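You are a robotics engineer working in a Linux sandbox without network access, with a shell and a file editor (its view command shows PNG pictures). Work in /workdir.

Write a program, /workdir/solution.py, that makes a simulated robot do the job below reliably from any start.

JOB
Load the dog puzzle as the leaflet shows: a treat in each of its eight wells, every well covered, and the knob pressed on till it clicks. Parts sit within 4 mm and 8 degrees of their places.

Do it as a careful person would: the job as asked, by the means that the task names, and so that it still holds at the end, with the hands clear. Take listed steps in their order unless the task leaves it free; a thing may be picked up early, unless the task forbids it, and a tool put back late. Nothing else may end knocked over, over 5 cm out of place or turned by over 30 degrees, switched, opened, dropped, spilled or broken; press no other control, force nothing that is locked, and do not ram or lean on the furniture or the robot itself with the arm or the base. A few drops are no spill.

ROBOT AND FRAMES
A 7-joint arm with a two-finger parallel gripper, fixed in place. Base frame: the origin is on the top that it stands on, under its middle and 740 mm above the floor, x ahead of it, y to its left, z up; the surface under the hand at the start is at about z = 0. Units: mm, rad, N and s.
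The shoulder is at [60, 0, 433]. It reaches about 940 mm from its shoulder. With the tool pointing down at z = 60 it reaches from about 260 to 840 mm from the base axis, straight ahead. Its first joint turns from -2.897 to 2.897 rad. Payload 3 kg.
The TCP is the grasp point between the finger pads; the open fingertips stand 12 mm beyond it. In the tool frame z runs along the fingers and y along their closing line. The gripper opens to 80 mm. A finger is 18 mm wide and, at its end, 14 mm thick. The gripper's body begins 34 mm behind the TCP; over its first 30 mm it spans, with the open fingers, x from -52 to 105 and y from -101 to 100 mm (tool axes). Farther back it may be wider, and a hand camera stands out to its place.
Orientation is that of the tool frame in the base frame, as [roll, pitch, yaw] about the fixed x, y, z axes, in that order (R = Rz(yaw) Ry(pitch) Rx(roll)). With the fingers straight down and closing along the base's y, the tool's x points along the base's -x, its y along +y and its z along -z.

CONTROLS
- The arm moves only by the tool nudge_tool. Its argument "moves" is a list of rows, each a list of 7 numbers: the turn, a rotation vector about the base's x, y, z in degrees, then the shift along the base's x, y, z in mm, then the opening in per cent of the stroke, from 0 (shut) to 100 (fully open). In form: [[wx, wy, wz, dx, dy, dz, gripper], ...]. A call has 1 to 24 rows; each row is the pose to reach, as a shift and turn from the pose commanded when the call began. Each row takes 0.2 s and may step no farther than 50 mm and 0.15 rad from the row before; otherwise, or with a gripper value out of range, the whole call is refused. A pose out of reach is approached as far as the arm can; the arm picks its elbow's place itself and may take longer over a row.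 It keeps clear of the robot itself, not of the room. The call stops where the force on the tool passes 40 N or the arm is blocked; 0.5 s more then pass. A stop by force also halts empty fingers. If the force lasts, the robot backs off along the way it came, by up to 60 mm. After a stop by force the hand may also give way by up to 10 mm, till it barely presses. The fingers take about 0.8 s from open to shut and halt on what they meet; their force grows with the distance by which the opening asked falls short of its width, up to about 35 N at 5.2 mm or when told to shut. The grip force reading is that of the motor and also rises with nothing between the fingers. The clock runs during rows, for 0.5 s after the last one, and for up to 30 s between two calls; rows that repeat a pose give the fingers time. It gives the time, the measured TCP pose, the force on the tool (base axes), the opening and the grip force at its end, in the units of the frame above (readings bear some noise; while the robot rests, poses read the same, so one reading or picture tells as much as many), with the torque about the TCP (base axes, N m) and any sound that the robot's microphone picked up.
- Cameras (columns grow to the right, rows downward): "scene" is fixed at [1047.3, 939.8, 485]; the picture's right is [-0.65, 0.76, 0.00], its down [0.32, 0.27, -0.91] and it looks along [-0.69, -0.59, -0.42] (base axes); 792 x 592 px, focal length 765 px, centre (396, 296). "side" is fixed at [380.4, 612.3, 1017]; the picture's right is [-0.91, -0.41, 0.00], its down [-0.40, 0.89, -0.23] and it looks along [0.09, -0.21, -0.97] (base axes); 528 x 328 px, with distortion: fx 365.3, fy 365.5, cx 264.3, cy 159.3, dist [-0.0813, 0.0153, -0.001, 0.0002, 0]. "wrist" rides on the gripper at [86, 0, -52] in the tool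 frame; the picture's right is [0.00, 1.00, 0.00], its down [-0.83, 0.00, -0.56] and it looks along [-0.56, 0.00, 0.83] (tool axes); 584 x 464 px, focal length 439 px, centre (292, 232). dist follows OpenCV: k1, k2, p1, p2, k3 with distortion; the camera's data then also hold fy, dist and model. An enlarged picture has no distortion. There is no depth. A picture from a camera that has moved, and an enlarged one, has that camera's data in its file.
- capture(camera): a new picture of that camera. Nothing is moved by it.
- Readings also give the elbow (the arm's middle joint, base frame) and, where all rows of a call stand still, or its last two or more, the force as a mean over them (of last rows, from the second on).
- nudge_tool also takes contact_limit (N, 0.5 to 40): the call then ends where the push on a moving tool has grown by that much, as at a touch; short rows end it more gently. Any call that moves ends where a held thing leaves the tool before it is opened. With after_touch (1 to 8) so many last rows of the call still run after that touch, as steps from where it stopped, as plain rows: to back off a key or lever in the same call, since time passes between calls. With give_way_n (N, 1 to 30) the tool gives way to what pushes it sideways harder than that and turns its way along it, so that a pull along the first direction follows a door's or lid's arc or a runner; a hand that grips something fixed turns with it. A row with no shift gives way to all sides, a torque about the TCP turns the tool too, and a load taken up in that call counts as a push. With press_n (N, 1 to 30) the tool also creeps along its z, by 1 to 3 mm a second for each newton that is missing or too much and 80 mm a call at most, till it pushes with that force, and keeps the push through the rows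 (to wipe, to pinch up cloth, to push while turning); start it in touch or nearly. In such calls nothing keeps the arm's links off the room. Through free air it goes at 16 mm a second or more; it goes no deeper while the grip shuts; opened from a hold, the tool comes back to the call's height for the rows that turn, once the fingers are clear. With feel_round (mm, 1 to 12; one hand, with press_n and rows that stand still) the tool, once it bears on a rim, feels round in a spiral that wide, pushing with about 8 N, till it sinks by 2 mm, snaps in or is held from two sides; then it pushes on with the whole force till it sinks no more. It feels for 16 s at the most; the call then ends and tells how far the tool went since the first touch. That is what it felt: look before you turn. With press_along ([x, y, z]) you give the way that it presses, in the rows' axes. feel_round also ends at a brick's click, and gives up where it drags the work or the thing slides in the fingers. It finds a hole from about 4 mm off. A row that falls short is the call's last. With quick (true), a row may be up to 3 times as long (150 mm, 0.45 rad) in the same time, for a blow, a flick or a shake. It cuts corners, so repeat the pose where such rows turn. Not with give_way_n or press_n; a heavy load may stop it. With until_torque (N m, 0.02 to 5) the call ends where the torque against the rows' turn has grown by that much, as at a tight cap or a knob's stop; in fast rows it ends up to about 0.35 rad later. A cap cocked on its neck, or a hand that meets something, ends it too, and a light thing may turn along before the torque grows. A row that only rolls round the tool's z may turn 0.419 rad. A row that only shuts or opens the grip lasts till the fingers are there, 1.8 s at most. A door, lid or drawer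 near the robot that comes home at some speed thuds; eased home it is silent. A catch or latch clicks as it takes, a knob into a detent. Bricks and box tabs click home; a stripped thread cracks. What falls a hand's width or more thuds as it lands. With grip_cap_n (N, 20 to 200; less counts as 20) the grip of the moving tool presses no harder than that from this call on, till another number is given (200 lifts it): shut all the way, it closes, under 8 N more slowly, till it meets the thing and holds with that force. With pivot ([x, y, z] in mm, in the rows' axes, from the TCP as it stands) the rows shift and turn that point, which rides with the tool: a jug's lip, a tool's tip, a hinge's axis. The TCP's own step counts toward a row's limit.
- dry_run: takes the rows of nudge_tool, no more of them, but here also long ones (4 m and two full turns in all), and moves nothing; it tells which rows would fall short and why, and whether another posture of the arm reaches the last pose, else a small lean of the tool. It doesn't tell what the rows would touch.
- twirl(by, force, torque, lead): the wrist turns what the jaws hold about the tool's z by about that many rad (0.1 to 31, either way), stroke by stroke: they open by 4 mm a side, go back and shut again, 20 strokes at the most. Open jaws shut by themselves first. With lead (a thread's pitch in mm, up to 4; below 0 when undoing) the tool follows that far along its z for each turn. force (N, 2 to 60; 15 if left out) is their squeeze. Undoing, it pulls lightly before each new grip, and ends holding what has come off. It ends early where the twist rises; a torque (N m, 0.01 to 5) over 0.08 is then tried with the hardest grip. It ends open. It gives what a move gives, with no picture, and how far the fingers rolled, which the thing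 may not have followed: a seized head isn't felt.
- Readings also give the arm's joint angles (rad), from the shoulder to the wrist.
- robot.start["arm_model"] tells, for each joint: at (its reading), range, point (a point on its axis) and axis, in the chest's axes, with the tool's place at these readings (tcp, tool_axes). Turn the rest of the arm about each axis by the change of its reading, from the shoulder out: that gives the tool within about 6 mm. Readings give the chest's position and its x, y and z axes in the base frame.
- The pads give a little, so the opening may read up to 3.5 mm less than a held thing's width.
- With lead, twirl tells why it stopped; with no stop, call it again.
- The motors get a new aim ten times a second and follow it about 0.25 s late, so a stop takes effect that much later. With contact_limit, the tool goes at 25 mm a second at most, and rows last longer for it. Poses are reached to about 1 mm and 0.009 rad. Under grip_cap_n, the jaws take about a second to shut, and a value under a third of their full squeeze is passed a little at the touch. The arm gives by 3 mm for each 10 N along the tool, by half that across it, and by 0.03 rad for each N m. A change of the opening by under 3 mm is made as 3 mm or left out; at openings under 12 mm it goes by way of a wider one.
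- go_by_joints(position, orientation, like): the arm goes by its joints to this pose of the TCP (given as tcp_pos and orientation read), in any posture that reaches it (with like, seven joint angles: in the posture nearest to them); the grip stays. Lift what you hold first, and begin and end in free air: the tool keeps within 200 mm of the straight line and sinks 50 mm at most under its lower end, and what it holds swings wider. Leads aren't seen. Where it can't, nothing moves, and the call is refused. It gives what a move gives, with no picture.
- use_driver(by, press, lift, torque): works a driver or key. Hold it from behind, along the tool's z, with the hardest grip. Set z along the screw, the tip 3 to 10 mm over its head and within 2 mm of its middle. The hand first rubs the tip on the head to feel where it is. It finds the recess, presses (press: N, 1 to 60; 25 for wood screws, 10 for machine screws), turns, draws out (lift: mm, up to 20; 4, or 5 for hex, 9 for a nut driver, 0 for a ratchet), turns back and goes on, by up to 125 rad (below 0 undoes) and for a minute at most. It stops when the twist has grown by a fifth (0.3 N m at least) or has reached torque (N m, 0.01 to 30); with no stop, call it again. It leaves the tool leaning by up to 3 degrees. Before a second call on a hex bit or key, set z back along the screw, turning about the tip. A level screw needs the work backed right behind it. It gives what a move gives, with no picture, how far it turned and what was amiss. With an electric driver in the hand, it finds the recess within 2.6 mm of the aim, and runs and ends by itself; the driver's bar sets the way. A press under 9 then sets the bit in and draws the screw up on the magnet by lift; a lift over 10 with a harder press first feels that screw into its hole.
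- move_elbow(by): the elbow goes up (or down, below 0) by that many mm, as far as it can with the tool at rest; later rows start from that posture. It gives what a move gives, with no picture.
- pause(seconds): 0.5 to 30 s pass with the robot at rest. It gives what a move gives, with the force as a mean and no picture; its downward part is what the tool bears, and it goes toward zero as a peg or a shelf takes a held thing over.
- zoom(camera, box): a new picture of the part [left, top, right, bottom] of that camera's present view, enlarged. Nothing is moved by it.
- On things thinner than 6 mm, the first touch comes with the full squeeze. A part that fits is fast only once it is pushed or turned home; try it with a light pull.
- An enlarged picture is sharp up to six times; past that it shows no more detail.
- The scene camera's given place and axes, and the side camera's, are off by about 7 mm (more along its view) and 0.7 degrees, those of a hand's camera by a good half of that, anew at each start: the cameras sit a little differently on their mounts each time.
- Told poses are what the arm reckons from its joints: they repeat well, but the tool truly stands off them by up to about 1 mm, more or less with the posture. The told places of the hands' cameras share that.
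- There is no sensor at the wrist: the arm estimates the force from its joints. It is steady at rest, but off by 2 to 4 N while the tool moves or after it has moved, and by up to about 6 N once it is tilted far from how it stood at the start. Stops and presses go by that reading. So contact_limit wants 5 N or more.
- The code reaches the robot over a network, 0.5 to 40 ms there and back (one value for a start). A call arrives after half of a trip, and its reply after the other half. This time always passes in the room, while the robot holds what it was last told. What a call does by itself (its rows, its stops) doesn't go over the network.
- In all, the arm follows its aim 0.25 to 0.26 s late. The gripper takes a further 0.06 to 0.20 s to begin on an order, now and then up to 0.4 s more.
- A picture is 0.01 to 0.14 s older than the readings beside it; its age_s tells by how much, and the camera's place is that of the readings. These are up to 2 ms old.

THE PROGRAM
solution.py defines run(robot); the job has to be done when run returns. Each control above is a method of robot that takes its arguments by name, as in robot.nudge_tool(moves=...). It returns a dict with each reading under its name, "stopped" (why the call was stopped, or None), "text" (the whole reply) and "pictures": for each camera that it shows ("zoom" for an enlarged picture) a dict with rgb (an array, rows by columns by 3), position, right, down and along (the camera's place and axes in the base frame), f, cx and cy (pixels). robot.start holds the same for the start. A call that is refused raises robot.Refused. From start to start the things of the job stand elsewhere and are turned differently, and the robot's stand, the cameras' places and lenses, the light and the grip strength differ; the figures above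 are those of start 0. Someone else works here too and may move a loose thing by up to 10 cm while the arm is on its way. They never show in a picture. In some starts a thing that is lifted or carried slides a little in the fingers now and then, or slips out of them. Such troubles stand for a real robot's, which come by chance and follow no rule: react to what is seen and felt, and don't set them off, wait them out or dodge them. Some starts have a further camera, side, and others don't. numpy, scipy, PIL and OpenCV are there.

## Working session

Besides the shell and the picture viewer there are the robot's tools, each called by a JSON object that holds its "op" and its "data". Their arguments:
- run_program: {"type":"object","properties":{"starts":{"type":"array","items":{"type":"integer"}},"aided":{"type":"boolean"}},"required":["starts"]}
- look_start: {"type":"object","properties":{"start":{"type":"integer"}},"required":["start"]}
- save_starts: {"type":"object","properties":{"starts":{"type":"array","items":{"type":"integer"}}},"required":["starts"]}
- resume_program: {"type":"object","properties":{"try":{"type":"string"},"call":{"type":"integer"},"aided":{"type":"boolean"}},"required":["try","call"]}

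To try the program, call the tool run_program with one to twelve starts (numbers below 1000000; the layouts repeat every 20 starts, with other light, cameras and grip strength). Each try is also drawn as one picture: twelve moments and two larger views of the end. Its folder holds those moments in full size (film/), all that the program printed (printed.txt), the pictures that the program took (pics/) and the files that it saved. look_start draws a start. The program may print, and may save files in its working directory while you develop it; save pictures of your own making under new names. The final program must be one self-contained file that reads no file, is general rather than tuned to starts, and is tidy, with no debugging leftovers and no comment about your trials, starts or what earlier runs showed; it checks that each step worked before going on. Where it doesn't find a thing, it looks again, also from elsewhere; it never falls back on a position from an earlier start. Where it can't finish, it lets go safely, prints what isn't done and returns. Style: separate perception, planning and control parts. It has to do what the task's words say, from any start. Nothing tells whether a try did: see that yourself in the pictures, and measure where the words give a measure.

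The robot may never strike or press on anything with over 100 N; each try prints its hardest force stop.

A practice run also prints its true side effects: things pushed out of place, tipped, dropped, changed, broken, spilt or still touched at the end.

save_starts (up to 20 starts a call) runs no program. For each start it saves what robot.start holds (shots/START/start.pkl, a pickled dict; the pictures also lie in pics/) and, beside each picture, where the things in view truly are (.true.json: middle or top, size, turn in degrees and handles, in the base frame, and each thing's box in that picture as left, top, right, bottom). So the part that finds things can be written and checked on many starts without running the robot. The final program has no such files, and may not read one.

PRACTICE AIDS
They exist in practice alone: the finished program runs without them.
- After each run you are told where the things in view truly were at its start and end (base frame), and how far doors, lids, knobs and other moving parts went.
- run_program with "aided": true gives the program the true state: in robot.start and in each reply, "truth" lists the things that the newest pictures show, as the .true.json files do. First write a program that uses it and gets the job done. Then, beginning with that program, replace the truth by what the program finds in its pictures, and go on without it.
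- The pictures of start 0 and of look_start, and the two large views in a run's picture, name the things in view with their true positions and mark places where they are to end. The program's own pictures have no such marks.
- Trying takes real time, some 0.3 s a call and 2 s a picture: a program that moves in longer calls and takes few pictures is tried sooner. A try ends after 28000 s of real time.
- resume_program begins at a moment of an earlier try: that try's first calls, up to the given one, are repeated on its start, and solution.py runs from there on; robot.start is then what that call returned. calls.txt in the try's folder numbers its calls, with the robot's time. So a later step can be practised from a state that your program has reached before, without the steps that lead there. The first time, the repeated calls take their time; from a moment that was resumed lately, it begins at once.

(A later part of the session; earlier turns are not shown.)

```bash
cd /workdir; ls; ls runs | tail -20; grep -n "DROP knob\|found knob\|TRUTH\|knob" runs/031_start46/log.txt | cut -c1-260 | tail -30
```

```text
dev
pics
runs
shots
solution.py
start0
024_start60
025_start60
026_start60
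027_start60
028_start46
028_start50
028_start61
028_start65
029_start46
029_start50
029_start61
029_start63
030_start46
030_start50
030_start61
030_start63
031_start46
031_start62
031_start65
031_start67
1521:seated knob knob [422.6  99.   55.4] h92.7 t0.7 sc 0.09 d[ 1.1 -0.3  0. ] r[-0.  -0.1 -0.1]
1522:found knob 
1524:MISHAP no knob was found
1578:seated knob knob [422.7  99.4  55.4] h92.6 t0.8 sc 0.10 d[ 1.2 -0.   0. ] r[ 0.  -0.1 -0.1]
1579:found knob 
1581:MISHAP no knob was found
1635:seated knob knob [423.   99.5  55.2] h92.5 t0.8 sc 0.09 d[ 1.7 -0.2 -0.1] r[ 0.1 -0.1 -0.3]
1636:found knob 
1638:MISHAP no knob was found
1692:seated knob knob [422.4  99.5  55.4] h92.6 t0.7 sc 0.09 d[ 1.1 -0.1  0. ] r[ 0.  -0.1 -0.1]
1693:found knob 
1695:MISHAP no knob was found
1749:seated knob knob [422.4  99.7  55.2] h92.6 t0.8 sc 0.10 d[1.2 0.1 0. ] r[ 0.  -0.1 -0.1]
1750:found knob 
1752:MISHAP no knob was found
1809:seated knob knob [422.6  99.4  55.4] h92.6 t0.8 sc 0.09 d[ 1.3 -0.1  0. ] r[-0.  -0.1 -0.1]
1810:found knob 
1812:MISHAP no knob was found
1867:seated knob knob [422.7  99.5  55.5] h92.7 t0.7 sc 0.09 d[ 1.2 -0.2  0. ] r[ 0.  -0.1 -0.1]
1868:found knob 
1870:MISHAP no knob was found
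1923:seated knob knob [422.4  99.9  55.3] h92.7 t0.7 sc 0.09 d[1.1 0.1 0. ] r[ 0.  -0.1 -0.1]
1924:found knob 
1926:MISHAP no knob was found
1981:seated knob knob [422.4  99.5  55.5] h92.6 t0.7 sc 0.10 d[ 1.1 -0.1  0. ] r[ 0.  -0.1 -0.1]
1982:found knob 
1984:MISHAP no knob was found
2037:seated knob knob [422.4  99.6  55.5] h92.6 t0.7 sc 0.10 d[ 1. -0.  0.] r[ 0.  -0.1 -0.1]
2038:found knob 
2040:MISHAP no knob was found
```

```bash
cd /workdir; grep -n "DROP knob\|found knob\|TRUTH\|knob" runs/031_start62/log.txt | cut -c1-260 | tail -30; wc -l dev/src/*.py
```

```text
942:seated knob knob [522.8 265.8  57.5] h179.7 t0.3 sc 0.10 d[ 0.4  1.6 -0.1] r[ 0.1 -0.1 -0.2]
943:found knob 
945:MISHAP no knob was found
997:seated knob knob [522.4 265.7  57.6] h179.7 t0.4 sc 0.10 d[ 0.3  1.5 -0.1] r[ 0.  -0.1 -0.1]
998:found knob 
1000:MISHAP no knob was found
1052:seated knob knob [522.7 265.7  57.7] h179.7 t0.4 sc 0.10 d[ 0.3  1.6 -0.1] r[ 0.1 -0.1 -0.1]
1053:found knob 
1055:MISHAP no knob was found
1109:seated knob knob [522.5 265.7  57.6] h179.6 t0.4 sc 0.10 d[ 0.2  1.6 -0.1] r[ 0.1 -0.1 -0.2]
1110:found knob 
1112:MISHAP no knob was found
1163:seated knob knob [522.7 265.7  57.9] h179.7 t0.4 sc 0.10 d[ 0.4  1.6 -0.1] r[ 0.1 -0.  -0.1]
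1164:found knob 
1166:MISHAP no knob was found
1218:seated knob knob [522.4 265.8  57.6] h179.8 t0.3 sc 0.10 d[ 0.1  1.5 -0.1] r[ 0.1 -0.1 -0.1]
1219:found knob 
1221:MISHAP no knob was found
1274:seated knob knob [522.8 265.6  57.6] h179.7 t0.3 sc 0.10 d[ 0.5  1.6 -0.1] r[ 0.1  0.  -0.2]
1275:found knob 
1277:MISHAP no knob was found
1331:seated knob knob [522.7 265.6  57.8] h179.7 t0.3 sc 0.10 d[ 0.4  1.5 -0.1] r[ 0.1 -0.  -0.2]
1332:found knob 
1334:MISHAP no knob was found
1387:seated knob knob [523.  265.8  57.7] h179.7 t0.3 sc 0.10 d[ 0.6  1.5 -0.1] r[ 0.1 -0.  -0.1]
1388:found knob 
1390:MISHAP no knob was found
1441:seated knob knob [522.6 265.8  57.6] h179.7 t0.4 sc 0.10 d[ 0.1  1.7 -0.1] r[ 0.1 -0.1 -0.1]
1442:found knob 
1444:MISHAP no knob was found
  137 dev/src/a_geometry.py
  214 dev/src/b_models.py
  692 dev/src/c_perception.py
  413 dev/src/d_planning.py
  146 dev/src/e_control.py
  386 dev/src/f_task.py
   40 dev/src/z_dev.py
   43 dev/src/z_drop.py
 2071 total
```

```bash
cd /workdir; grep -n "knob" runs/031_start46/log.txt | cut -c1-260 | head -30; echo; grep -n "knob" runs/031_start62/log.txt | cut -c1-260 | head -30; cat dev/src/z_drop.py; ls runs/031_start46 runs/031_start46/film
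```

```text
43:seated knob knob [421.5  99.   56.7] h92.8 t0.5 sc 0.02 d[-0.1 -0.8 -0. ] r[ 0. -0.  0.]
48:found knob [401. 357.  17.] t2 0.87; [ 305. -137.   12.] t3 0.22; 
111:seated knob knob [421.6 100.   55.6] h92.7 t0.5 sc 0.02 d[ 0.3  0.1 -0. ] r[ 0. -0. -0.]
116:found knob [401. 357.  16.] t1 0.87; [ 258. -202.    7.] t2 0.23; 
477:seated knob knob [421.5  99.   55.5] h92.8 t0.6 sc 0.02 d[ 0.2 -0.7 -0. ] r[-0. -0. -0.]
482:found knob [401. 357.  16.] t2 0.90; [ 258. -202.    7.] t3 0.24; 
542:seated knob knob [422.   99.4  55.4] h92.8 t0.7 sc 0.02 d[ 0.5 -0.3 -0. ] r[-0. -0. -0.]
547:found knob [401. 357.  16.] t2 0.89; 
616:seated knob knob [421.8  98.8  55.7] h92.8 t0.6 sc 0.02 d[ 0.5 -0.9 -0. ] r[ 0. -0.  0.]
622:found knob [401. 357.  16.] t2 0.88; [ 258. -202.    7.] t2 0.23; 
749:seated knob knob [421.8 100.   55.7] h92.8 t0.6 sc 0.02 d[ 0.6  0.2 -0. ] r[-0. -0. -0.]
752:found knob [401. 357.  16.] t2 0.88; [ 259. -202.    7.] t3 0.24; 
825:seated knob knob [422.2  99.5  55.5] h92.7 t0.7 sc 0.02 d[ 0.7 -0.1 -0. ] r[-0.  0. -0.]
828:found knob [401. 357.  16.] t2 0.89; 
972:seated knob knob [421.9  99.   55.5] h92.7 t0.6 sc 0.03 d[ 0.6 -0.9 -0. ] r[-0.  -0.  -0.1]
974:found knob [401. 357.  16.] t2 0.88; [ 258. -201.    7.] t3 0.23; 
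1038:seated knob knob [421.5  99.1  55.5] h92.7 t0.6 sc 0.02 d[ 0.1 -0.6 -0. ] r[-0.  -0.  -0.1]
1040:found knob [401. 357.  16.] t2 0.89; 
1102:seated knob knob [422.   99.7  55.4] h92.7 t0.7 sc 0.02 d[ 0.7  0.1 -0. ] r[-0.   0.  -0.1]
1104:found knob [401. 357.  16.] t2 0.89; 
1171:seated knob knob [421.9 100.3  55.3] h92.7 t0.6 sc 0.02 d[ 0.6  0.8 -0. ] r[-0.1  0.  -0.1]
1173:found knob [401. 357.  16.] t2 0.90; 
1240:seated knob knob [421.5  98.9  55.5] h92.8 t0.7 sc 0.03 d[ 0.1 -0.7 -0. ] r[-0. -0.  0.]
1242:found knob [401. 357.  16.] t2 0.90; 
1307:seated knob knob [421.5  99.4  55.4] h92.7 t0.6 sc 0.02 d[ 0.2 -0.  -0. ] r[-0.1 -0.  -0. ]
1309:found knob [401. 357.  16.] t2 0.90; 
1375:seated knob knob [422.   99.9  55.4] h92.8 t0.7 sc 0.03 d[ 0.7  0.2 -0. ] r[-0.  0. -0.]
1377:found knob [401. 357.  16.] t2 0.89; 
1410:plan knob [401. 357.  16.] cost 0.0/0.2  [ 46. 493.  23.  74.   0.  -0.] [ 15. 375.  62.  75.   1.  -0.] 41.6
1413:part knob [400.7 356.6  16.6] h3.6 t0.0 sc 0.92 d[-0.  -0.3  0.3] r[-0.   0.   1.5] [0.92] [0.92]

41:seated knob knob [519.6 264.1  57.5] h179.9 t0.1 sc 0.02 d[-2.7 -0.3 -0. ] r[ 0.  -0.  -0.1]
46:found knob [414. 462.  16.] t1 0.89; [208. -26.   8.] t3 0.19; 
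106:seated knob knob [519.4 264.1  57.5] h179.9 t0.1 sc 0.02 d[-2.8 -0.1 -0. ] r[ 0. -0.  0.]
111:found knob [414. 461.  16.] t1 0.90; [213. -20.   8.] t3 0.20; 
414:seated knob knob [520.2 263.9  57.4] h179.9 t0.1 sc 0.02 d[-2.3 -0.2  0. ] r[-0.   0.1 -0. ]
419:found knob [414. 461.  16.] t1 0.90; [211. -20.   8.] t3 0.19; 
600:seated knob knob [520.1 264.7  57.3] h179.9 t0.1 sc 0.02 d[-2.4  0.3 -0. ] r[ 0.1  0.  -0. ]
604:found knob [414. 462.  16.] t1 0.90; [212. -20.   8.] t3 0.20; 
686:seated knob knob [519.6 264.3  57.6] h179.9 t0.1 sc 0.02 d[-2.8 -0.  -0. ] r[-0.  0. -0.]
689:found knob [414. 461.  16.] t1 0.91; [212. -20.   8.] t3 0.19; 
802:seated knob knob [519.5 264.6  57.4] h179.8 t0.1 sc 0.02 d[-2.9  0.  -0. ] r[ 0.  -0.  -0.1]
804:found knob [414. 462.  16.] t1 0.90; [212. -19.   8.] t1 0.19; 
837:plan knob [414. 462.  16.] cost 0.9/1.0  [ 53. 582.  23.  82.   0.  -0.] [ 30. 533.  64.  89.   0.  -0.] 41.6
840:part knob [414.6 461.3  16.7] h1.4 t0.0 sc 0.89 d[ 0.4 -0.4  0.3] r[-0.   0.   0.5] [0.89] [0.89]
841:plan knob [415. 461.  17.] cost 0.1/0.2  [ 52. 582.  24.  83.   0.  -0.] [ 30. 533.  64.  89.   0.  -0.] 41.6
844:part knob [414.6 461.6  16.3] h2.1 t0.1 sc 0.90 d[ 0.   0.3 -0.4] r[-0.1  0.   0.6] [0.9] [0.91]
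845:plan knob [415. 462.  16.] cost 0.1/0.2  [ 52. 582.  23.  83.   0.  -0.] [ 30. 533.  64.  88.   0.  -0.] 41.6
852:DROP knob [516. 282. 116.] 
853:MISHAP the knob slipped out
887:seated knob knob [522.8 265.7  57.5] h179.6 t0.1 sc 0.10 d[ 0.4  1.4 -0.1] r[ 0.  -0.1 -0.3]
888:found knob [196.   9.  11.] t23 0.21; [215. -17.  11.] t20 0.20; TUMBLEDTUMBLED
891:MISHAP no knob was found
942:seated knob knob [522.8 265.8  57.5] h179.7 t0.3 sc 0.10 d[ 0.4  1.6 -0.1] r[ 0.1 -0.1 -0.2]
943:found knob 
945:MISHAP no knob was found
997:seated knob knob [522.4 265.7  57.6] h179.7 t0.4 sc 0.10 d[ 0.3  1.5 -0.1] r[ 0.  -0.1 -0.1]
998:found knob 
1000:MISHAP no knob was found
1052:seated knob knob [522.7 265.7  57.7] h179.7 t0.4 sc 0.10 d[ 0.3  1.6 -0.1] r[ 0.1 -0.1 -0.1]
1053:found knob 


_DROPS = {"treat": 1, "slider": 1, "stop block": 1, "cup": 1, "bone": 1, "knob": 1}
_RNG = {}
_send = Arm.send
def _dropping(self, poses, **options):
    rng = _RNG.setdefault("r", np.random.default_rng(int(abs(self.robot.start["pictures"]["scene"]["position"][0]) * 10)))
    if self.held is not None and _DROPS[self.held.shape.name] > 0 and not options and len(poses) > 3 \
            and np.hypot(*(poses[-1] - self.aim)[:2, 3]) > 60 and (self.held.shape is not TREAT or rng.random() < 0.4):
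        _DROPS[self.held.shape.name] -= 1
        k = int(rng.integers(0, len(poses) - 1))
        path = poses[:k + 3]
        if False:
            k = min(k, 8); path = poses[:k + 1]
            path = path + [within_reach(shift(z=4 * i) @ path[-1] @ turn("y", 7 * i)) for i in range(1, 9)]
            path += path[-1:] * 3; k = len(path) - 2
        rows = self.rows(path)
        for r in rows[k:]: r[6] = 100 * (self.held_width + 8) / 80
        self.reading = self.robot.nudge_tool(moves=rows)
        self.aim = self.tool; self.opening = self.held_width + 8
        name, self.held = self.held.shape.name, None
        note("DROP", name, self.aim[:3, 3].round(), self.reading.get("heard", ""))
        _STATE["dropped"] = name
        raise Mishap(f"the {name} slipped out")
    return _send(self, poses, **options)
Arm.send = _dropping
_note_scene = note_scene
def note_scene(scene):
    _note_scene(scene)
    name = _STATE.pop("dropped", None)
    key = {"treat": "treat", "slider": "sliding", "stop block": "block", "cup": "cup", "bone": "bone", "knob": "knob"}.get(name)
    if key:
        note("TRUTH", *[{k: v for k, v in t.items() if k not in ("box", "size", "name", "camera", "picture")} for t in _STATE["truth"] if key in t["name"]][:3])
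_look = Arm.look
def _looking(self):
    capture = self.robot.capture
    class R:
        def capture(_, **k):
            r = capture(**k); _STATE["truth"] = r.get("truth") or []; return r
    robot, self.robot = self.robot, R()
    try: return _look(self)
    finally: self.robot = robot
Arm.look = _looking
runs/031_start46:
calls.txt
film
film.png
log.pkl
log.txt
pics
printed.txt
scene1.pkl
scene1.png
scene10.pkl
scene10.png
scene11.pkl
scene11.png
scene12.pkl
scene12.png
scene13.pkl
scene13.png
scene14.pkl
scene14.png
scene15.pkl
scene15.png
scene16.pkl
scene16.png
scene17.pkl
scene17.png
scene18.pkl
scene18.png
scene19.pkl
scene19.png
scene2.pkl
scene2.png
scene20.pkl
scene20.png
scene21.pkl
scene21.png
scene22.pkl
scene22.png
scene23.pkl
scene23.png
scene24.pkl
scene24.png
scene25.pkl
scene25.png
scene3.pkl
scene3.png
scene4.pkl
scene4.png
scene5.pkl
scene5.png
scene6.pkl
scene6.png
scene7.pkl
scene7.png
scene8.pkl
scene8.png
scene9.pkl
scene9.png
solution.py

runs/031_start46/film:
00_0s.png
01_67s.png
02_146s.png
03_228s.png
04_350s.png
05_542s.png
06_834s.png
07_1029s.png
08_1289s.png
09_1606s.png
10_2116s.png
11_2524s.png
```

```bash
cd /workdir; cat dev/src/f_task.py
```

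```text
# ======================================================================================
# The job
# ======================================================================================

class GiveUp(Exception):
    """The job can't be finished."""


class Job:
    TRIES = 12                  # for each place

    def __init__(self, robot):
        self.robot = robot
        self.arm = Arm(robot)
        self.scene = None
        self.calibrated = False
        self.clicked = False
        self.mishaps = 0        # since the last step that went well

    # ---- Getting about and looking ----

    def go(self, goal, room=None):
        arm = self.arm
        way = (goal - arm.aim)[:3, 3]
        if np.hypot(*way[:2]) < 6 and np.linalg.norm(rotation_between(arm.aim, goal)) < 0.07:
            arm.move([goal], 25)
            return
        up, across, down = (room or Room(self.scene)).route(arm.aim, goal, arm.opening, arm.held)
        arm.move(up, 25)
        arm.move(across)
        arm.untwist()
        arm.move(down, 25)

    def can_reach(self, room, *tools):
        """Whether the arm can go to these poses, one after the other."""
        legs = []
        for start, goal in zip([self.arm.aim, *tools], tools):
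            _, across, _ = room.route(start, above(goal, 60), self.arm.opening)
            legs.append(across + [goal])
        return self.arm.can_follow(*legs)

    def first_in_reach(self, room, ways):
        return next((tool for _, tool in itertools.islice(ways, 30) if self.can_reach(room, tool)),
                    None)

    def rise(self, height):
        self.arm.move(rising(self.arm.aim, shift(z=height) @ self.arm.aim), 25)

    def look_from(self, tools):
        views, room = [], Room(self.scene)
        for tool in tools:
            self.go(tool, room)
            views.append(self.past_held(self.arm.look()))
        return views

    def past_held(self, view):
        held = self.arm.held
        solids = Thing(held.shape, view.tool @ held.frame).solids if held else []
        return view.behind(view.fingers + solids)

    def find_table(self):
        """Finds the mat roughly, in the fixed camera's picture or else by looking round."""
        camera = Camera()
        views = [View(self.robot.start["pictures"]["scene"], camera)]
        balance_colours(camera, views)
        ahead = SHOULDER * (1, 1, 0) + (350, 0, 0)
        mat = find_mat(views, ahead, 900)
        if mat is None or np.ptp(mat.shape.vertices[:, 1]) < 250:
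            self.scene = Scene(Thing(Shape("mat", [np.zeros((1, 3))], MAT_COLOUR), shift(*ahead)))
            views = self.look_from([overview_poses(tool_at((azimuth, 500, 0, 0, 0, 0))[:3, 3])[0]
                                    for azimuth in range(90, -91, -30)])
            balance_colours(self.arm.camera, views)
            mat = find_mat(views, ahead, 900)
        if mat is None:
            raise GiveUp("the mat was not found")
        self.scene = Scene(mat)

    def survey(self, widely=False):
        """Looks over the whole table and finds everything anew."""
        arm, scene = self.arm, self.scene
        arm.opening = 66
        targets = list(survey_targets(scene.mat, 170, 140))
        if widely:
            targets += list(survey_targets(scene.mat, 330, 250)[::-1])
        pairs = [self.look_from(overview_poses(target, (-35, 35))) for target in targets]
        views = [view for pair in pairs for view in pair]
        if not self.calibrated:
            balance_colours(arm.camera, views)
        scene.loose = []
        if not scene.locate_puzzle(views, PUZZLE_SEEN if self.calibrated else 0.3):
            raise Mishap("the puzzle was not found")
        close = self.look_from(puzzle_poses(scene.puzzle))
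        if not self.calibrated:
            scene.puzzle = calibrate(arm.camera, scene.puzzle, views + close)
            note("calibrated", scene.puzzle, None, arm.camera.correction[:3, 3].round(1))  #dev
            self.calibrated = True
        elif not scene.follow_puzzle(close):
            raise Mishap("the puzzle has moved")
        scene.mat = find_mat(views, scene.mat.middle, 500) or scene.mat
        views = [aligned(view.behind(view.fingers), scene.puzzle) for view in views + close]
        scene.take_stock(views, views[-2:])
        scene.clutter = find_clutter(pairs, scene.relief())
        note_scene(scene)  #dev

    # ---- Taking a part ----

    def plan(self, parts, place):
        """The part that is easiest to bring to a place, with its room and its plan."""
        options = []
        for part in parts:
            room = Room(self.scene, part)
            ways = plans(room, part, place, self.arm.aim)
            first = next(ways, None)
            if first:
                options.append((first.cost, part, room, itertools.chain([first], ways)))
                if first.grasp.cost < 3 and not first.staged:
                    break
        for _, part, room, ways in sorted(options, key=lambda option: option[0]):
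            for plan in itertools.islice(ways, 60):
                if self.can_reach(room, plan.grasp.tool, plan.release):
                    note("plan", place.name, part.middle.round(), "cost %.1f/%.1f" % (plan.grasp.cost, plan.cost), "staged" * plan.staged, posture(plan.grasp.tool).round(), posture(plan.release).round(), plan.grasp.opening)  #dev
                    return part, room, plan
        if self.mishaps:
            self.drag_out(parts[0])
        raise Mishap(f"there was no room to take the {place.shape.name}")

    def drag_out(self, part):
        """Drags a part that the fingers can't get round into the open, under the shut fingertips."""
        arm, room = self.arm, Room(self.scene, part)
        way = way_into_open(room, part)
        tool = self.first_in_reach(room, ways_to_drag(room, part, way, arm.aim))
        note("drag", part.middle.round(), way.round(), None if tool is None else tool[:3, 3].round())  #dev
        if tool is None or in_track(part, self.scene.puzzle):
            return
        self.go(above(tool, np.ptp(part.vertices[:, 2]) + 10), room)
        arm.grip(0)
        if arm.feel(shift(z=-3) @ tool, step=4):
            arm.wipe(way)

    def take(self, place):
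        """Looks closely at a part for this place and grasps it; returns the plan."""
        arm, scene = self.arm, self.scene
        parts = scene.spare_parts(place.shape)
        if not parts:
            raise Mishap(f"no {place.shape.name} was found")
        part, room, plan = self.plan(scene.on_puzzle(parts) or parts, place)
        views = []
        for height in (LOOK_HEIGHT, 24):
            arm.opening = plan.grasp.opening
            self.go(before(plan.grasp.tool, height), room)
            views.append(arm.look())
            part = scene.refit_loose(part, views)
            if part is None:
                scene.failed_grasps.append(plan.grasp.tool)
                raise Mishap(f"the {place.shape.name} has moved")
            part, room, plan = self.plan([part], place)
        grasp = plan.grasp
        arm.opening = grasp.opening
        self.go(before(grasp.tool, 24), room)
        arm.grip(grasp.opening)
        scene.failed_grasps.append(grasp.tool)
        if arm.feel(grasp.tool, step=4, limit=8):
            if distance(arm.tool, grasp.tool) > 3:
                raise Mishap("the fingers met something")
            arm.move([pose(grasp.tool[:3, :3], arm.tool[:3, 3] + 0.7 * UP)])
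        if not arm.clasp(grasp.width, soft=place.shape is TREAT):
            arm.grip(grasp.opening)
            raise Mishap(f"the {place.shape.name} was missed")
        scene.failed_grasps.pop()
        scene.loose.remove(part)
        arm.held, arm.held_width = squeezed(part, arm.tool, arm.width < grasp.width), grasp.width
        return plan

    # ---- Putting it down ----

    def hold(self):
        """What the planners need to know of the hand."""
        return self.arm.held, release_opening(self.arm.held_width), self.arm.aim

    def held_part(self):
        return Thing(self.arm.held.shape, self.arm.tool @ self.arm.held.frame)

    def check_hold(self):
        """Looks at the part in the fingers; returns the picture with that part masked."""
        view = self.arm.look()
        seen = refit_held(self.arm.held, view)
        if seen.score > 0.4:
            self.arm.held = seen
        return self.past_held(view)

    def set_down(self):
        """Puts the held part on a free spot of the mat."""
        arm, scene, room = self.arm, self.scene, Room(self.scene)
        spots = free_spots(room, arm.held.shape)
        for height in (40, 10):
            tool = self.first_in_reach(room, ways_down(room, spots, *self.hold()))
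            if tool is None:
                raise Mishap("there is no room to put a part down")
            self.go(above(tool, height), room)
            if height > 10 and arm.held.shape is not TREAT:
                self.check_hold()
        arm.feel(shift(z=0.3) @ tool)
        part = self.held_part()
        note("put down", part, None, posture(tool).round())  #dev
        arm.release()
        self.rise(LOOK_HEIGHT)
        scene.loose.insert(0, part)
        if scene.refit_loose(part, [arm.look()]) is None:
            raise Mishap("a part did not stay where it was put")

    def aim_at(self, place):
        """The tool pose that has the held part lowered into its place."""
        room = Room(self.scene)
        tool = self.first_in_reach(room, ways_into(room, place, *self.hold()))
        if tool is None:
            raise Mishap(f"the {place.name} can't be put in as it is held")
        return tool

    def line_up(self, place):
        """Brings the held part over its place and looks at both."""
        scene = self.scene
        for _ in range(2):
            self.go(above(self.aim_at(place), 60))
            view = self.check_hold()
            if scene.follow_puzzle([view]):
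                return view
            if not scene.locate_puzzle(self.look_from(puzzle_poses(scene.puzzle))):
                break
        raise Mishap("the puzzle has moved")

    def insert(self, place):
        """Lowers the held part into its place, trying a little aside where it catches."""
        arm, shape = self.arm, place.shape
        enough = {TREAT: 6, SLIDER: 1.6, KNOB: 4.5}.get(shape, shape.entry - 4)
        for aside in ((0, 0), (0, 0), (1.3, 0), (-1.3, 0), (0, 1.3), (0, -1.3)):
            high_view = self.line_up(place)
            self.go(above(self.aim_at(place), shape.entry + 6))
            self.scene.follow_puzzle([high_view, self.check_hold()])
            tool = shift(*aside) @ self.aim_at(place)
            self.go(above(tool, shape.entry + 5))
            arm.heard = ""
            arm.feel(shift(z=0 if shape is TREAT else -2.5) @ tool)
            note("gap", (arm.tool - tool)[:3, 3].round(1))  #dev
            if arm.tool[2, 3] - tool[2, 3] < enough:
                return
            arm.move([shift(z=shape.entry + 6) @ tool], 10)
        raise Mishap(f"the {place.name} would not go in")

    def push_along(self, place, slider):
        """Pushes a slider with one open finger, so that it finds its own way under the rails' lips.

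        The puzzle slides on its mat under a few newtons, so a jam can't be felt. The first push
        is therefore a short one. Returns the slider where it should then be.
        """
        arm, puzzle = self.arm, self.scene.puzzle
        along = np.sign(place.slide) * puzzle.frame[:3, 0]
        way = (place.frame(puzzle) - slider.frame)[:3, 3] @ along
        way = 9 if way > SLIDE - 5 else way + 0.6
        start = pose(arm.aim[:3, :3], arm.tool[:3, 3] + 0.6 * UP)
        play = (arm.width - arm.held_width) / 2
        arm.move([start] + [shift(*length * along) @ start for length in (way + play, way)], 4)
        return Thing(SLIDER, shift(*way * along) @ slider.frame)

    def press_home(self, most_force):
        """Pushes down in small steps until the knob clicks."""
        arm, start = self.arm, self.arm.aim
        for depth in np.arange(1.5, 26, 1.5):
            if arm.has_heard_click or arm.reading["force"][2] > most_force:
                break
            if arm.send([shift(z=-depth) @ start] * 3):
                break
        self.clicked = self.clicked or arm.has_heard_click
        arm.follow([shift(z=arm.tool[2, 3] - arm.aim[2, 3]) @ arm.aim], 5)

    def press_with_tips(self, place):
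        """Presses the knob, which sits on its pin, with the shut fingers."""
        arm = self.arm
        top = apply(place.frame(self.scene.puzzle), (0, 0, KNOB.height + TIP_LENGTH))
        tool = tool_at((*posture(shift(*top))[:3], 45, 0, 0))
        self.go(above(tool, 30))
        arm.grip(0)
        arm.heard = ""
        arm.feel(shift(z=-2) @ tool)
        self.press_home(45)
        self.rise(LOOK_HEIGHT)

    def fill(self, place):
        """One go at a place. It may only bring the part a step nearer to it."""
        arm, scene = self.arm, self.scene
        plan = self.take(place)
        if not in_track(self.held_part(), scene.puzzle):
            if plan.staged:
                self.set_down()
                return
            self.insert(place)
        if place.shape is KNOB:
            self.press_home(32)
        part = self.held_part()
        arm.release()
        if place.slide and closes_along_track(arm.tool, scene.puzzle):
            part = self.push_along(place, part)
        self.rise(LOOK_HEIGHT)
        view = arm.look()
        covered = view.behind(view.blockers + ([] if place.shape is TREAT else part.solids))
        steady = scene.follow_puzzle([covered])
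        if steady and scene.is_filled(place, [view]):
            scene.filled.add(place)
            return
        if place.shape is not TREAT:
            scene.loose.append(part)
        if not (steady and in_track(part, scene.puzzle)):
            raise Mishap(f"the {place.name} does not sit right")

    # ---- The whole ----

    def recover(self, widely):
        """Gets the hand free and clear, then surveys the table."""
        if self.arm.held is not None:
            self.set_down()
        if self.arm.aim[2, 3] < 150:
            self.rise(LOOK_HEIGHT)
        self.survey(widely)

    def to_do(self):
        return [place for place in PLACES
                if place not in self.scene.filled or place.shape is KNOB and not self.clicked]

    def advance(self, place):
        """One go at the next place, and a look at the whole puzzle after the last."""
        scene = self.scene
        if place.shape is BONE and self.clicked:
            raise GiveUp("the bone does not sit right, and the knob locks it")
        if place in scene.filled:
            self.press_with_tips(place)
        else:
            self.fill(place)
        if not self.to_do():
            views = self.look_from(puzzle_poses(scene.puzzle))
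            scene.follow_puzzle(views)
            scene.check_places(views)
            if self.to_do():
                raise Mishap(f"the {self.to_do()[0].name} does not sit right")

    def load(self):
        self.find_table()
        tries, surveyed = dict.fromkeys(PLACES, 0), False
        while self.to_do():
            place = self.to_do()[0]
            tries[place] += 1
            if tries[place] > self.TRIES:
                raise GiveUp(f"the {place.name} failed too often")
            try:
                if not surveyed or tries[place] % 4 == 0:
                    self.recover(widely=self.mishaps > 1)
                    surveyed = True
                for place in self.to_do()[:1]:
                    self.advance(place)
                self.mishaps = 0
            except Mishap as mishap:
                print(f"Looking again: {mishap}.")
                note("MISHAP", mishap)  #dev
                self.mishaps, surveyed = self.mishaps + 1, False

    def retire(self):
        """Leaves the hand empty and clear of the table."""
        arm = self.arm
        try:
            if arm.held is not None:
                self.set_down()
        except Mishap:
            if arm.held is not None:
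                arm.feel(shift(z=-arm.aim[2, 3]) @ arm.aim, step=4)
                arm.release()
        arm.follow(rising(arm.aim, shift(z=max(200 - arm.aim[2, 3], 0)) @ arm.aim), 25)


def run(robot):
    job = Job(robot)
    try:
        job.load()
    except (GiveUp, robot.Refused) as problem:
        print(f"Stopping: {problem}.")
    job.retire()
    undone = job.to_do() if job.scene else PLACES
    print("Not done: " + ", ".join(place.name for place in undone) if undone
          else "The puzzle is loaded.")
```

```bash
cd /workdir; sed -n 1413,1430p runs/031_start46/log.txt | cut -c1-220; grep -n "DROP" runs/031_start46/log.txt; sed -n 1455,1470p runs/031_start46/log.txt | cut -c1-220; sed -n 845,892p runs/031_start62/log.txt | cut -c1-200
```

```text
part knob [400.7 356.6  16.6] h3.6 t0.0 sc 0.92 d[-0.  -0.3  0.3] r[-0.   0.   1.5] [0.92] [0.92]
plan knob [401. 357.  17.] cost 0.0/0.1  [ 46. 493.  23.  74.   0.  -0.] [ 15. 375.  62.  74.   1.  -0.] 41.6
  mv t1745 [400.7 356.6  47.5] e[ 0.1 -0.7 -0.3] 0.1 F[-0.7, -0.1, -2.9] w42.6/0.0 q[ 0.9  0.7 -0.1  2.3  0.3  0.2 -1.5]   
 view 298 (real 2054)
part knob [400.5 356.8  16.1] h6.4 t0.1 sc 0.94 d[-0.2  0.2 -0.5] r[-0.1 -0.   2.8] [0.94] [0.95]
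plan knob [400. 357.  16.] cost 0.0/0.1  [ 46. 493.  23.  74.   0.  -0.] [ 15. 375.  62.  71.   1.  -0.] 41.6
  mv t1747 [400.5 356.8  47. ] e[-0.2 -0.1  0.2] 0.1 F[-0.2, -0.7, -3.5] w42.6/0.1 q[ 0.9  0.7 -0.1  2.3  0.3  0.2 -1.5]   
  mv t1748 [400.4 356.8  47. ] e[-0.1 -0.1  0.3] 0.1 F[0.0, -0.6, -3.5] w42.6/0.2 q[ 0.9  0.7 -0.1  2.3  0.3  0.2 -1.5]   
  mv t1750 [400.5 356.8  23. ] e[ 0.3 -0.4  0.4] 0.1 F[-0.7, -1.6, -0.2] w42.6/0.0 q[ 0.9  0.8 -0.   2.2  0.3  0.1 -1.5] {'contact_limit': 8}  
  mv t1752 [400.5 356.8  23. ] e[ 0.3 -0.4  0.4] 0.1 F[-0.7, -1.6, -0.2] w26.7/0.0 q[ 0.9  0.8 -0.   2.2  0.3  0.1 -1.5] {'grip_cap_n': 200}  
  mv t1753 [400.5 356.8  23. ] e[ 0.3 -0.4  0.4] 0.1 F[-0.7, -1.5, -0.2] w23.1/25.2 q[ 0.9  0.8 -0.   2.2  0.3  0.1 -1.5]   
  mv t1755 [400.5 356.8 113. ] e[-0.2 -0.3 -0.2] 0.2 F[-0.7, -0.8, -2.6] w23.1/24.9 q[ 1.   0.5 -0.1  2.4  0.3  0.3 -1.5]   
DROP knob [421.  99. 123.] 
MISHAP the knob slipped out
  mv t1760 [421.2  99.2 202.8] e[-0.  -0.3  0.5] 0.0 F[-0.9, -2.0, -3.6] w31.3/0.1 q[ 0.7  0.  -0.4  2.8  0.   0.3 -1.3]   
  mv t1764 [595.4 315.8 499.4] e[ 0.2  0.3 -0. ] 0.2 F[0.2, 0.4, -2.1] w66.1/0.0 q[ 0.8  0.6 -0.4  1.1  0.1  1.9 -0.1]   
elbow [ 0.79  0.55 -0.39  1.11  0.14  1.9  -0.15] [ 0.79  0.55 -0.39  1.1   0.14  1.9  -0.15] None [ 0.1  0.3 -0. ]
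 view 299 (real 2077)
66:DROP treat [442.  69. 103.] 
436:DROP slider [518. 170. 118.] 
714:DROP stop block [518. 168. 122.] 
771:DROP cup [320. 163.  89.] 
937:DROP bone [418. 134. 113.] 
1425:DROP knob [421.  99. 123.] 
seated left slider slider [520.6 115.8  49.7] h91.3 t1.1 sc 0.90 d[-0.   0.5  0.4] r[-0.8 -0.8 -1.5]
seated right slider slider [515.5 221.4  50.9] h93.3 t1.4 sc 0.89 d[-0.1 -0.1  0.5] r[ 0.3 -0.9  0.5]
seated stop block stop block [517.  168.   53.7] h93.0 t1.5 sc 0.81 d[-1.1 -0.4  0.6] r[ 0.2 -1.1  0.3]
seated cup 1 cup [389.1 197.5  57.4] h93.5 t0.3 sc 0.90 d[-1.4 -0.7  0.5] r[-0.5 -0.   0.7]
seated cup 2 cup [387.6 259.7  57.8] h93.2 t0.4 sc 0.93 d[0.1 0.6 0.3] r[-0.3 -0.   0.5]
seated cup 3 cup [447.9 233.   57.9] h92.2 t0.5 sc 0.92 d[1.  1.6 0.4] r[-0.6 -0.3 -0.6]
seated bone bone [421.9  99.7  39.3] h92.4 t0.1 sc 0.83 d[ 0.6 -0.1  0.6] r[-0.5  0.2 -0.3]
seated knob knob [422.9  99.2  55.3] h92.5 t0.7 sc 0.09 d[ 1.6 -0.4 -0. ] r[ 0.  -0.1 -0.3]
found knob [ 305. -135.   15.] t26 0.24; [ 247. -168.   12.] t76 0.23; TUMBLEDTUMBLEDTUMBLED
filled ['bone', 'cup 1', 'cup 2', 'cup 3', 'left slider', 'right slider', 'stop block', 'treat 1', 'treat 2', 'treat 3', 'treat 4', 'treat 5', 'treat 6', 'treat 7', 'treat 8']
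TRUTH
MISHAP no knob was found
  mv t1807 [596.9 313.5 499.5] e[-0.2  0.1  0.1] 0.1 F[0.0, -0.8, -2.6] w66.1/0.0 q[ 0.8  0.6 -0.5  1.1  0.2  1.9 -0.2]   
elbow [ 0.85  0.56 -0.48  1.11  0.18  1.9  -0.17] [ 0.84  0.56 -0.48  1.11  0.18  1.9  -0.17] None [-0.2 -0.  -0. ]
 view 309 (real 2121)
  mv t1810 [558.2 371.9 499.5] e[ 0.1  0.8 -0.1] 0.2 F[-0.2, -1.6, -1.0] w66.1/0.0 q[ 0.9  0.6 -0.4  1.1  0.2  1.9 -0.1]   
plan knob [415. 462.  16.] cost 0.1/0.2  [ 52. 582.  23.  83.   0.  -0.] [ 30. 533.  64.  88.   0.  -0.] 41.6
  mv t792 [414.6 461.6  47.2] e[ 0.1  0.  -0.2] 0.2 F[-2.4, 1.2, 0.6] w42.5/0.0 q[ 1.   0.8 -0.   2.   0.1  0.3 -1.5]   
  mv t793 [414.6 461.6  47.2] e[ 0.1  0.  -0.2] 0.2 F[-2.4, 1.1, 0.5] w42.5/0.1 q[ 1.   0.8 -0.   2.   0.1  0.3 -1.5]   
  mv t795 [414.6 461.6  23.2] e[ 0.2 -0.1  0.2] 0.2 F[-0.3, 1.5, 1.2] w42.5/0.1 q[ 0.9  0.9 -0.   1.9  0.1  0.3 -1.5] {'contact_limit': 8}  
  mv t797 [414.6 461.6  23.2] e[0.1 0.  0.3] 0.2 F[-0.3, 1.2, 0.9] w26.5/0.1 q[ 0.9  0.9 -0.   1.9  0.1  0.3 -1.5] {'grip_cap_n': 200}  
  mv t798 [414.6 461.6  23.2] e[0.  0.  0.2] 0.2 F[-0.4, 1.2, 0.9] w23.1/37.0 q[ 0.9  0.9 -0.   1.9  0.1  0.3 -1.5]   
  mv t800 [414.6 461.6 101.2] e[0. 0. 0.] 0.2 F[-1.6, -0.2, -2.7] w23.1/36.8 q[ 1.   0.7 -0.   2.   0.1  0.4 -1.5]   
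DROP knob [516. 282. 116.] 
MISHAP the knob slipped out
  mv t804 [516.5 282.  195.6] e[0.7 0.1 0.1] 0.0 F[0.6, 0.6, -2.4] w30.9/0.1 q[ 0.7  0.4 -0.1  2.3  0.1  0.5 -1.6]   
  mv t808 [342.2 202.4 488.4] e[-0.1 -0.6  0.2] 0.4 F[1.8, -0.1, -2.1] w66.0/0.0 q[ 0.8 -0.3 -0.2  2.2 -0.1  1.8 -0. ]   
 view 151 (real 888)
  mv t809 [295.9 254.9 488.4] e[ 0.2  0.2 -0.1] 0.4 F[1.8, -1.0, -2.5] w66.0/0.0 q[ 0.9 -0.3 -0.1  2.2  0.   1.8  0.1]   
 view 152 (real 889)
  mv t814 [645.6 170.  491.7] e[ 0.1  0.3 -0.3] 0.2 F[0.0, 1.8, -2.6] w66.0/0.0 q[ 0.5  0.6 -0.3  1.   0.1  2.1 -0.1]   
elbow [ 0.48  0.64 -0.32  0.97  0.12  2.08 -0.14] [ 0.48  0.64 -0.32  0.97  0.12  2.08 -0.14] None [-0.1  0.5 -0.1]
 view 153 (real 893)
  mv t816 [622.2 236.  491.7] e[ 0.5 -0.4  0.3] 0.1 F[-0.5, -0.7, -1.5] w66.0/0.1 q[ 0.5  0.6 -0.3  1.   0.2  2.1 -0. ]   
 view 154 (real 895)
  mv t819 [561.7 379.2 505.5] e[-0.6  0.4  0.6] 0.2 F[-0.4, -0.2, -1.1] w66.0/0.0 q[ 0.8  0.5 -0.2  1.2  0.   1.8 -0.1]   
 view 155 (real 897)
  mv t820 [516.5 432.6 505.5] e[ 0.6 -0.4  0.1] 0.1 F[1.6, 0.8, -1.0] w66.0/0.1 q[ 0.8  0.5 -0.1  1.2  0.1  1.8  0. ]   
 view 156 (real 899)
  mv t823 [337.  503.9 488.4] e[-0.1  0.4  0.1] 0.2 F[0.2, 0.3, 0.5] w66.0/0.0 q[ 1.1  0.5 -0.   1.2 -0.   2.1 -0.1]   
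 view 157 (real 902)
  mv t825 [273.8 533.8 488.4] e[ 0.5 -0.5  0.4] 0.2 F[0.2, 0.2, -1.0] w66.0/0.0 q[1.2 0.5 0.  1.2 0.  2.1 0.1]   
 view 158 (real 904)
located puzzle [458.4 304.5  33.9] h179.9 t0.1 sc 0.92 d[-0.4 -0.2  0.1] r[-0.1 -0.1  0.1]
  mv t831 [378.8 379.8 343.4] e[ 0.1 -0.6 -0.6] 0.2 F[0.0, -0.1, -1.2] w66.0/0.1 q[ 1.   0.  -0.2  2.3  0.2  1.   1. ]   
  mv t832 [391.3 347.4 314.3] e[-0.1 -0.2  0.1] 0.4 F[-0.4, 1.0, -0.4] w66.0/0.0 q[ 1.  -0.  -0.2  2.4  0.2  0.8  1.2]   
 view 159 (real 912)
  mv t837 [482.6 296.  314.3] e[-0.3  0.2 -0. ] 0.1 F[-0.8, 1.7, 1.0] w66.0/0.0 q[ 0.8  0.1 -0.2  2.3 -0.1  0.7 -0.9]   
  mv t840 [525.4 261.6 314.3] e[ 0.5 -0.1 -0.2] 0.4 F[0.4, 0.6, -0.6] w66.0/0.0 q[ 0.7  0.1 -0.2  2.3 -0.2  0.7 -1.9]   
 view 160 (real 918)
puzzle puzzle [458.5 304.4  33.9] h179.9 t0.1 sc 0.92 d[ 0.1 -0.1 -0. ] r[-0.  0. -0.]
seated left slider slider [511.5 363.8  51.1] h179.1 t0.6 sc 0.90 d[-0.2 -0.5  0.2] r[ 0.5  0.3 -0.8]
seated right slider slider [405.9 365.   51.1] h179.5 t1.1 sc 0.92 d[0.5 0.5 0.4] r[ 0.6  1.  -0.4]
seated stop block stop block [459.6 363.6  54.2] h179.4 t0.8 sc 0.88 d[ 1.  -0.8  0.1] r[ 0.5 -0.6 -0.5]
seated cup 1 cup [421.4 238.6  58.8] h179.7 t0.5 sc 0.90 d[-0.9  0.1  0.7] r[ 0.3 -0.3 -0.2]
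seated cup 2 cup [360.9 238.4  58.8] h-179.9 t0.7 sc 0.87 d[-0.4 -0.2  0.7] r[ 0.1 -0.6  0.2]
seated cup 3 cup [392.1 296.3  58.6] h179.3 t0.9 sc 0.91 d[ 0.2 -0.2  0.6] r[-0.4 -0.7 -0.6]
seated bone bone [522.4 264.7  41.3] h179.6 t1.1 sc 0.85 d[0.1 0.4 0.3] r[ 1.1  0.2 -0.3]
seated knob knob [522.8 265.7  57.5] h179.6 t0.1 sc 0.10 d[ 0.4  1.4 -0.1] r[ 0.  -0.1 -0.3]
found knob [196.   9.  11.] t23 0.21; [215. -17.  11.] t20 0.20; TUMBLEDTUMBLED
filled ['bone', 'cup 1', 'cup 2', 'cup 3', 'left slider', 'right slider', 'stop block', 'treat 1', 'treat 2', 'treat 3', 'treat 4', 'treat 5', 'treat 6', 'treat 7', 'treat 8']
TRUTH
MISHAP no knob was found
  mv t849 [341.7 200.2 488.4] e[-0.1  0.7 -0.1] 0.1 F[0.1, -1.3, -1.9] w66.0/0.2 q[ 0.7 -0.3 -0.1  2.2 -0.1  1.8 -0.1]   
```

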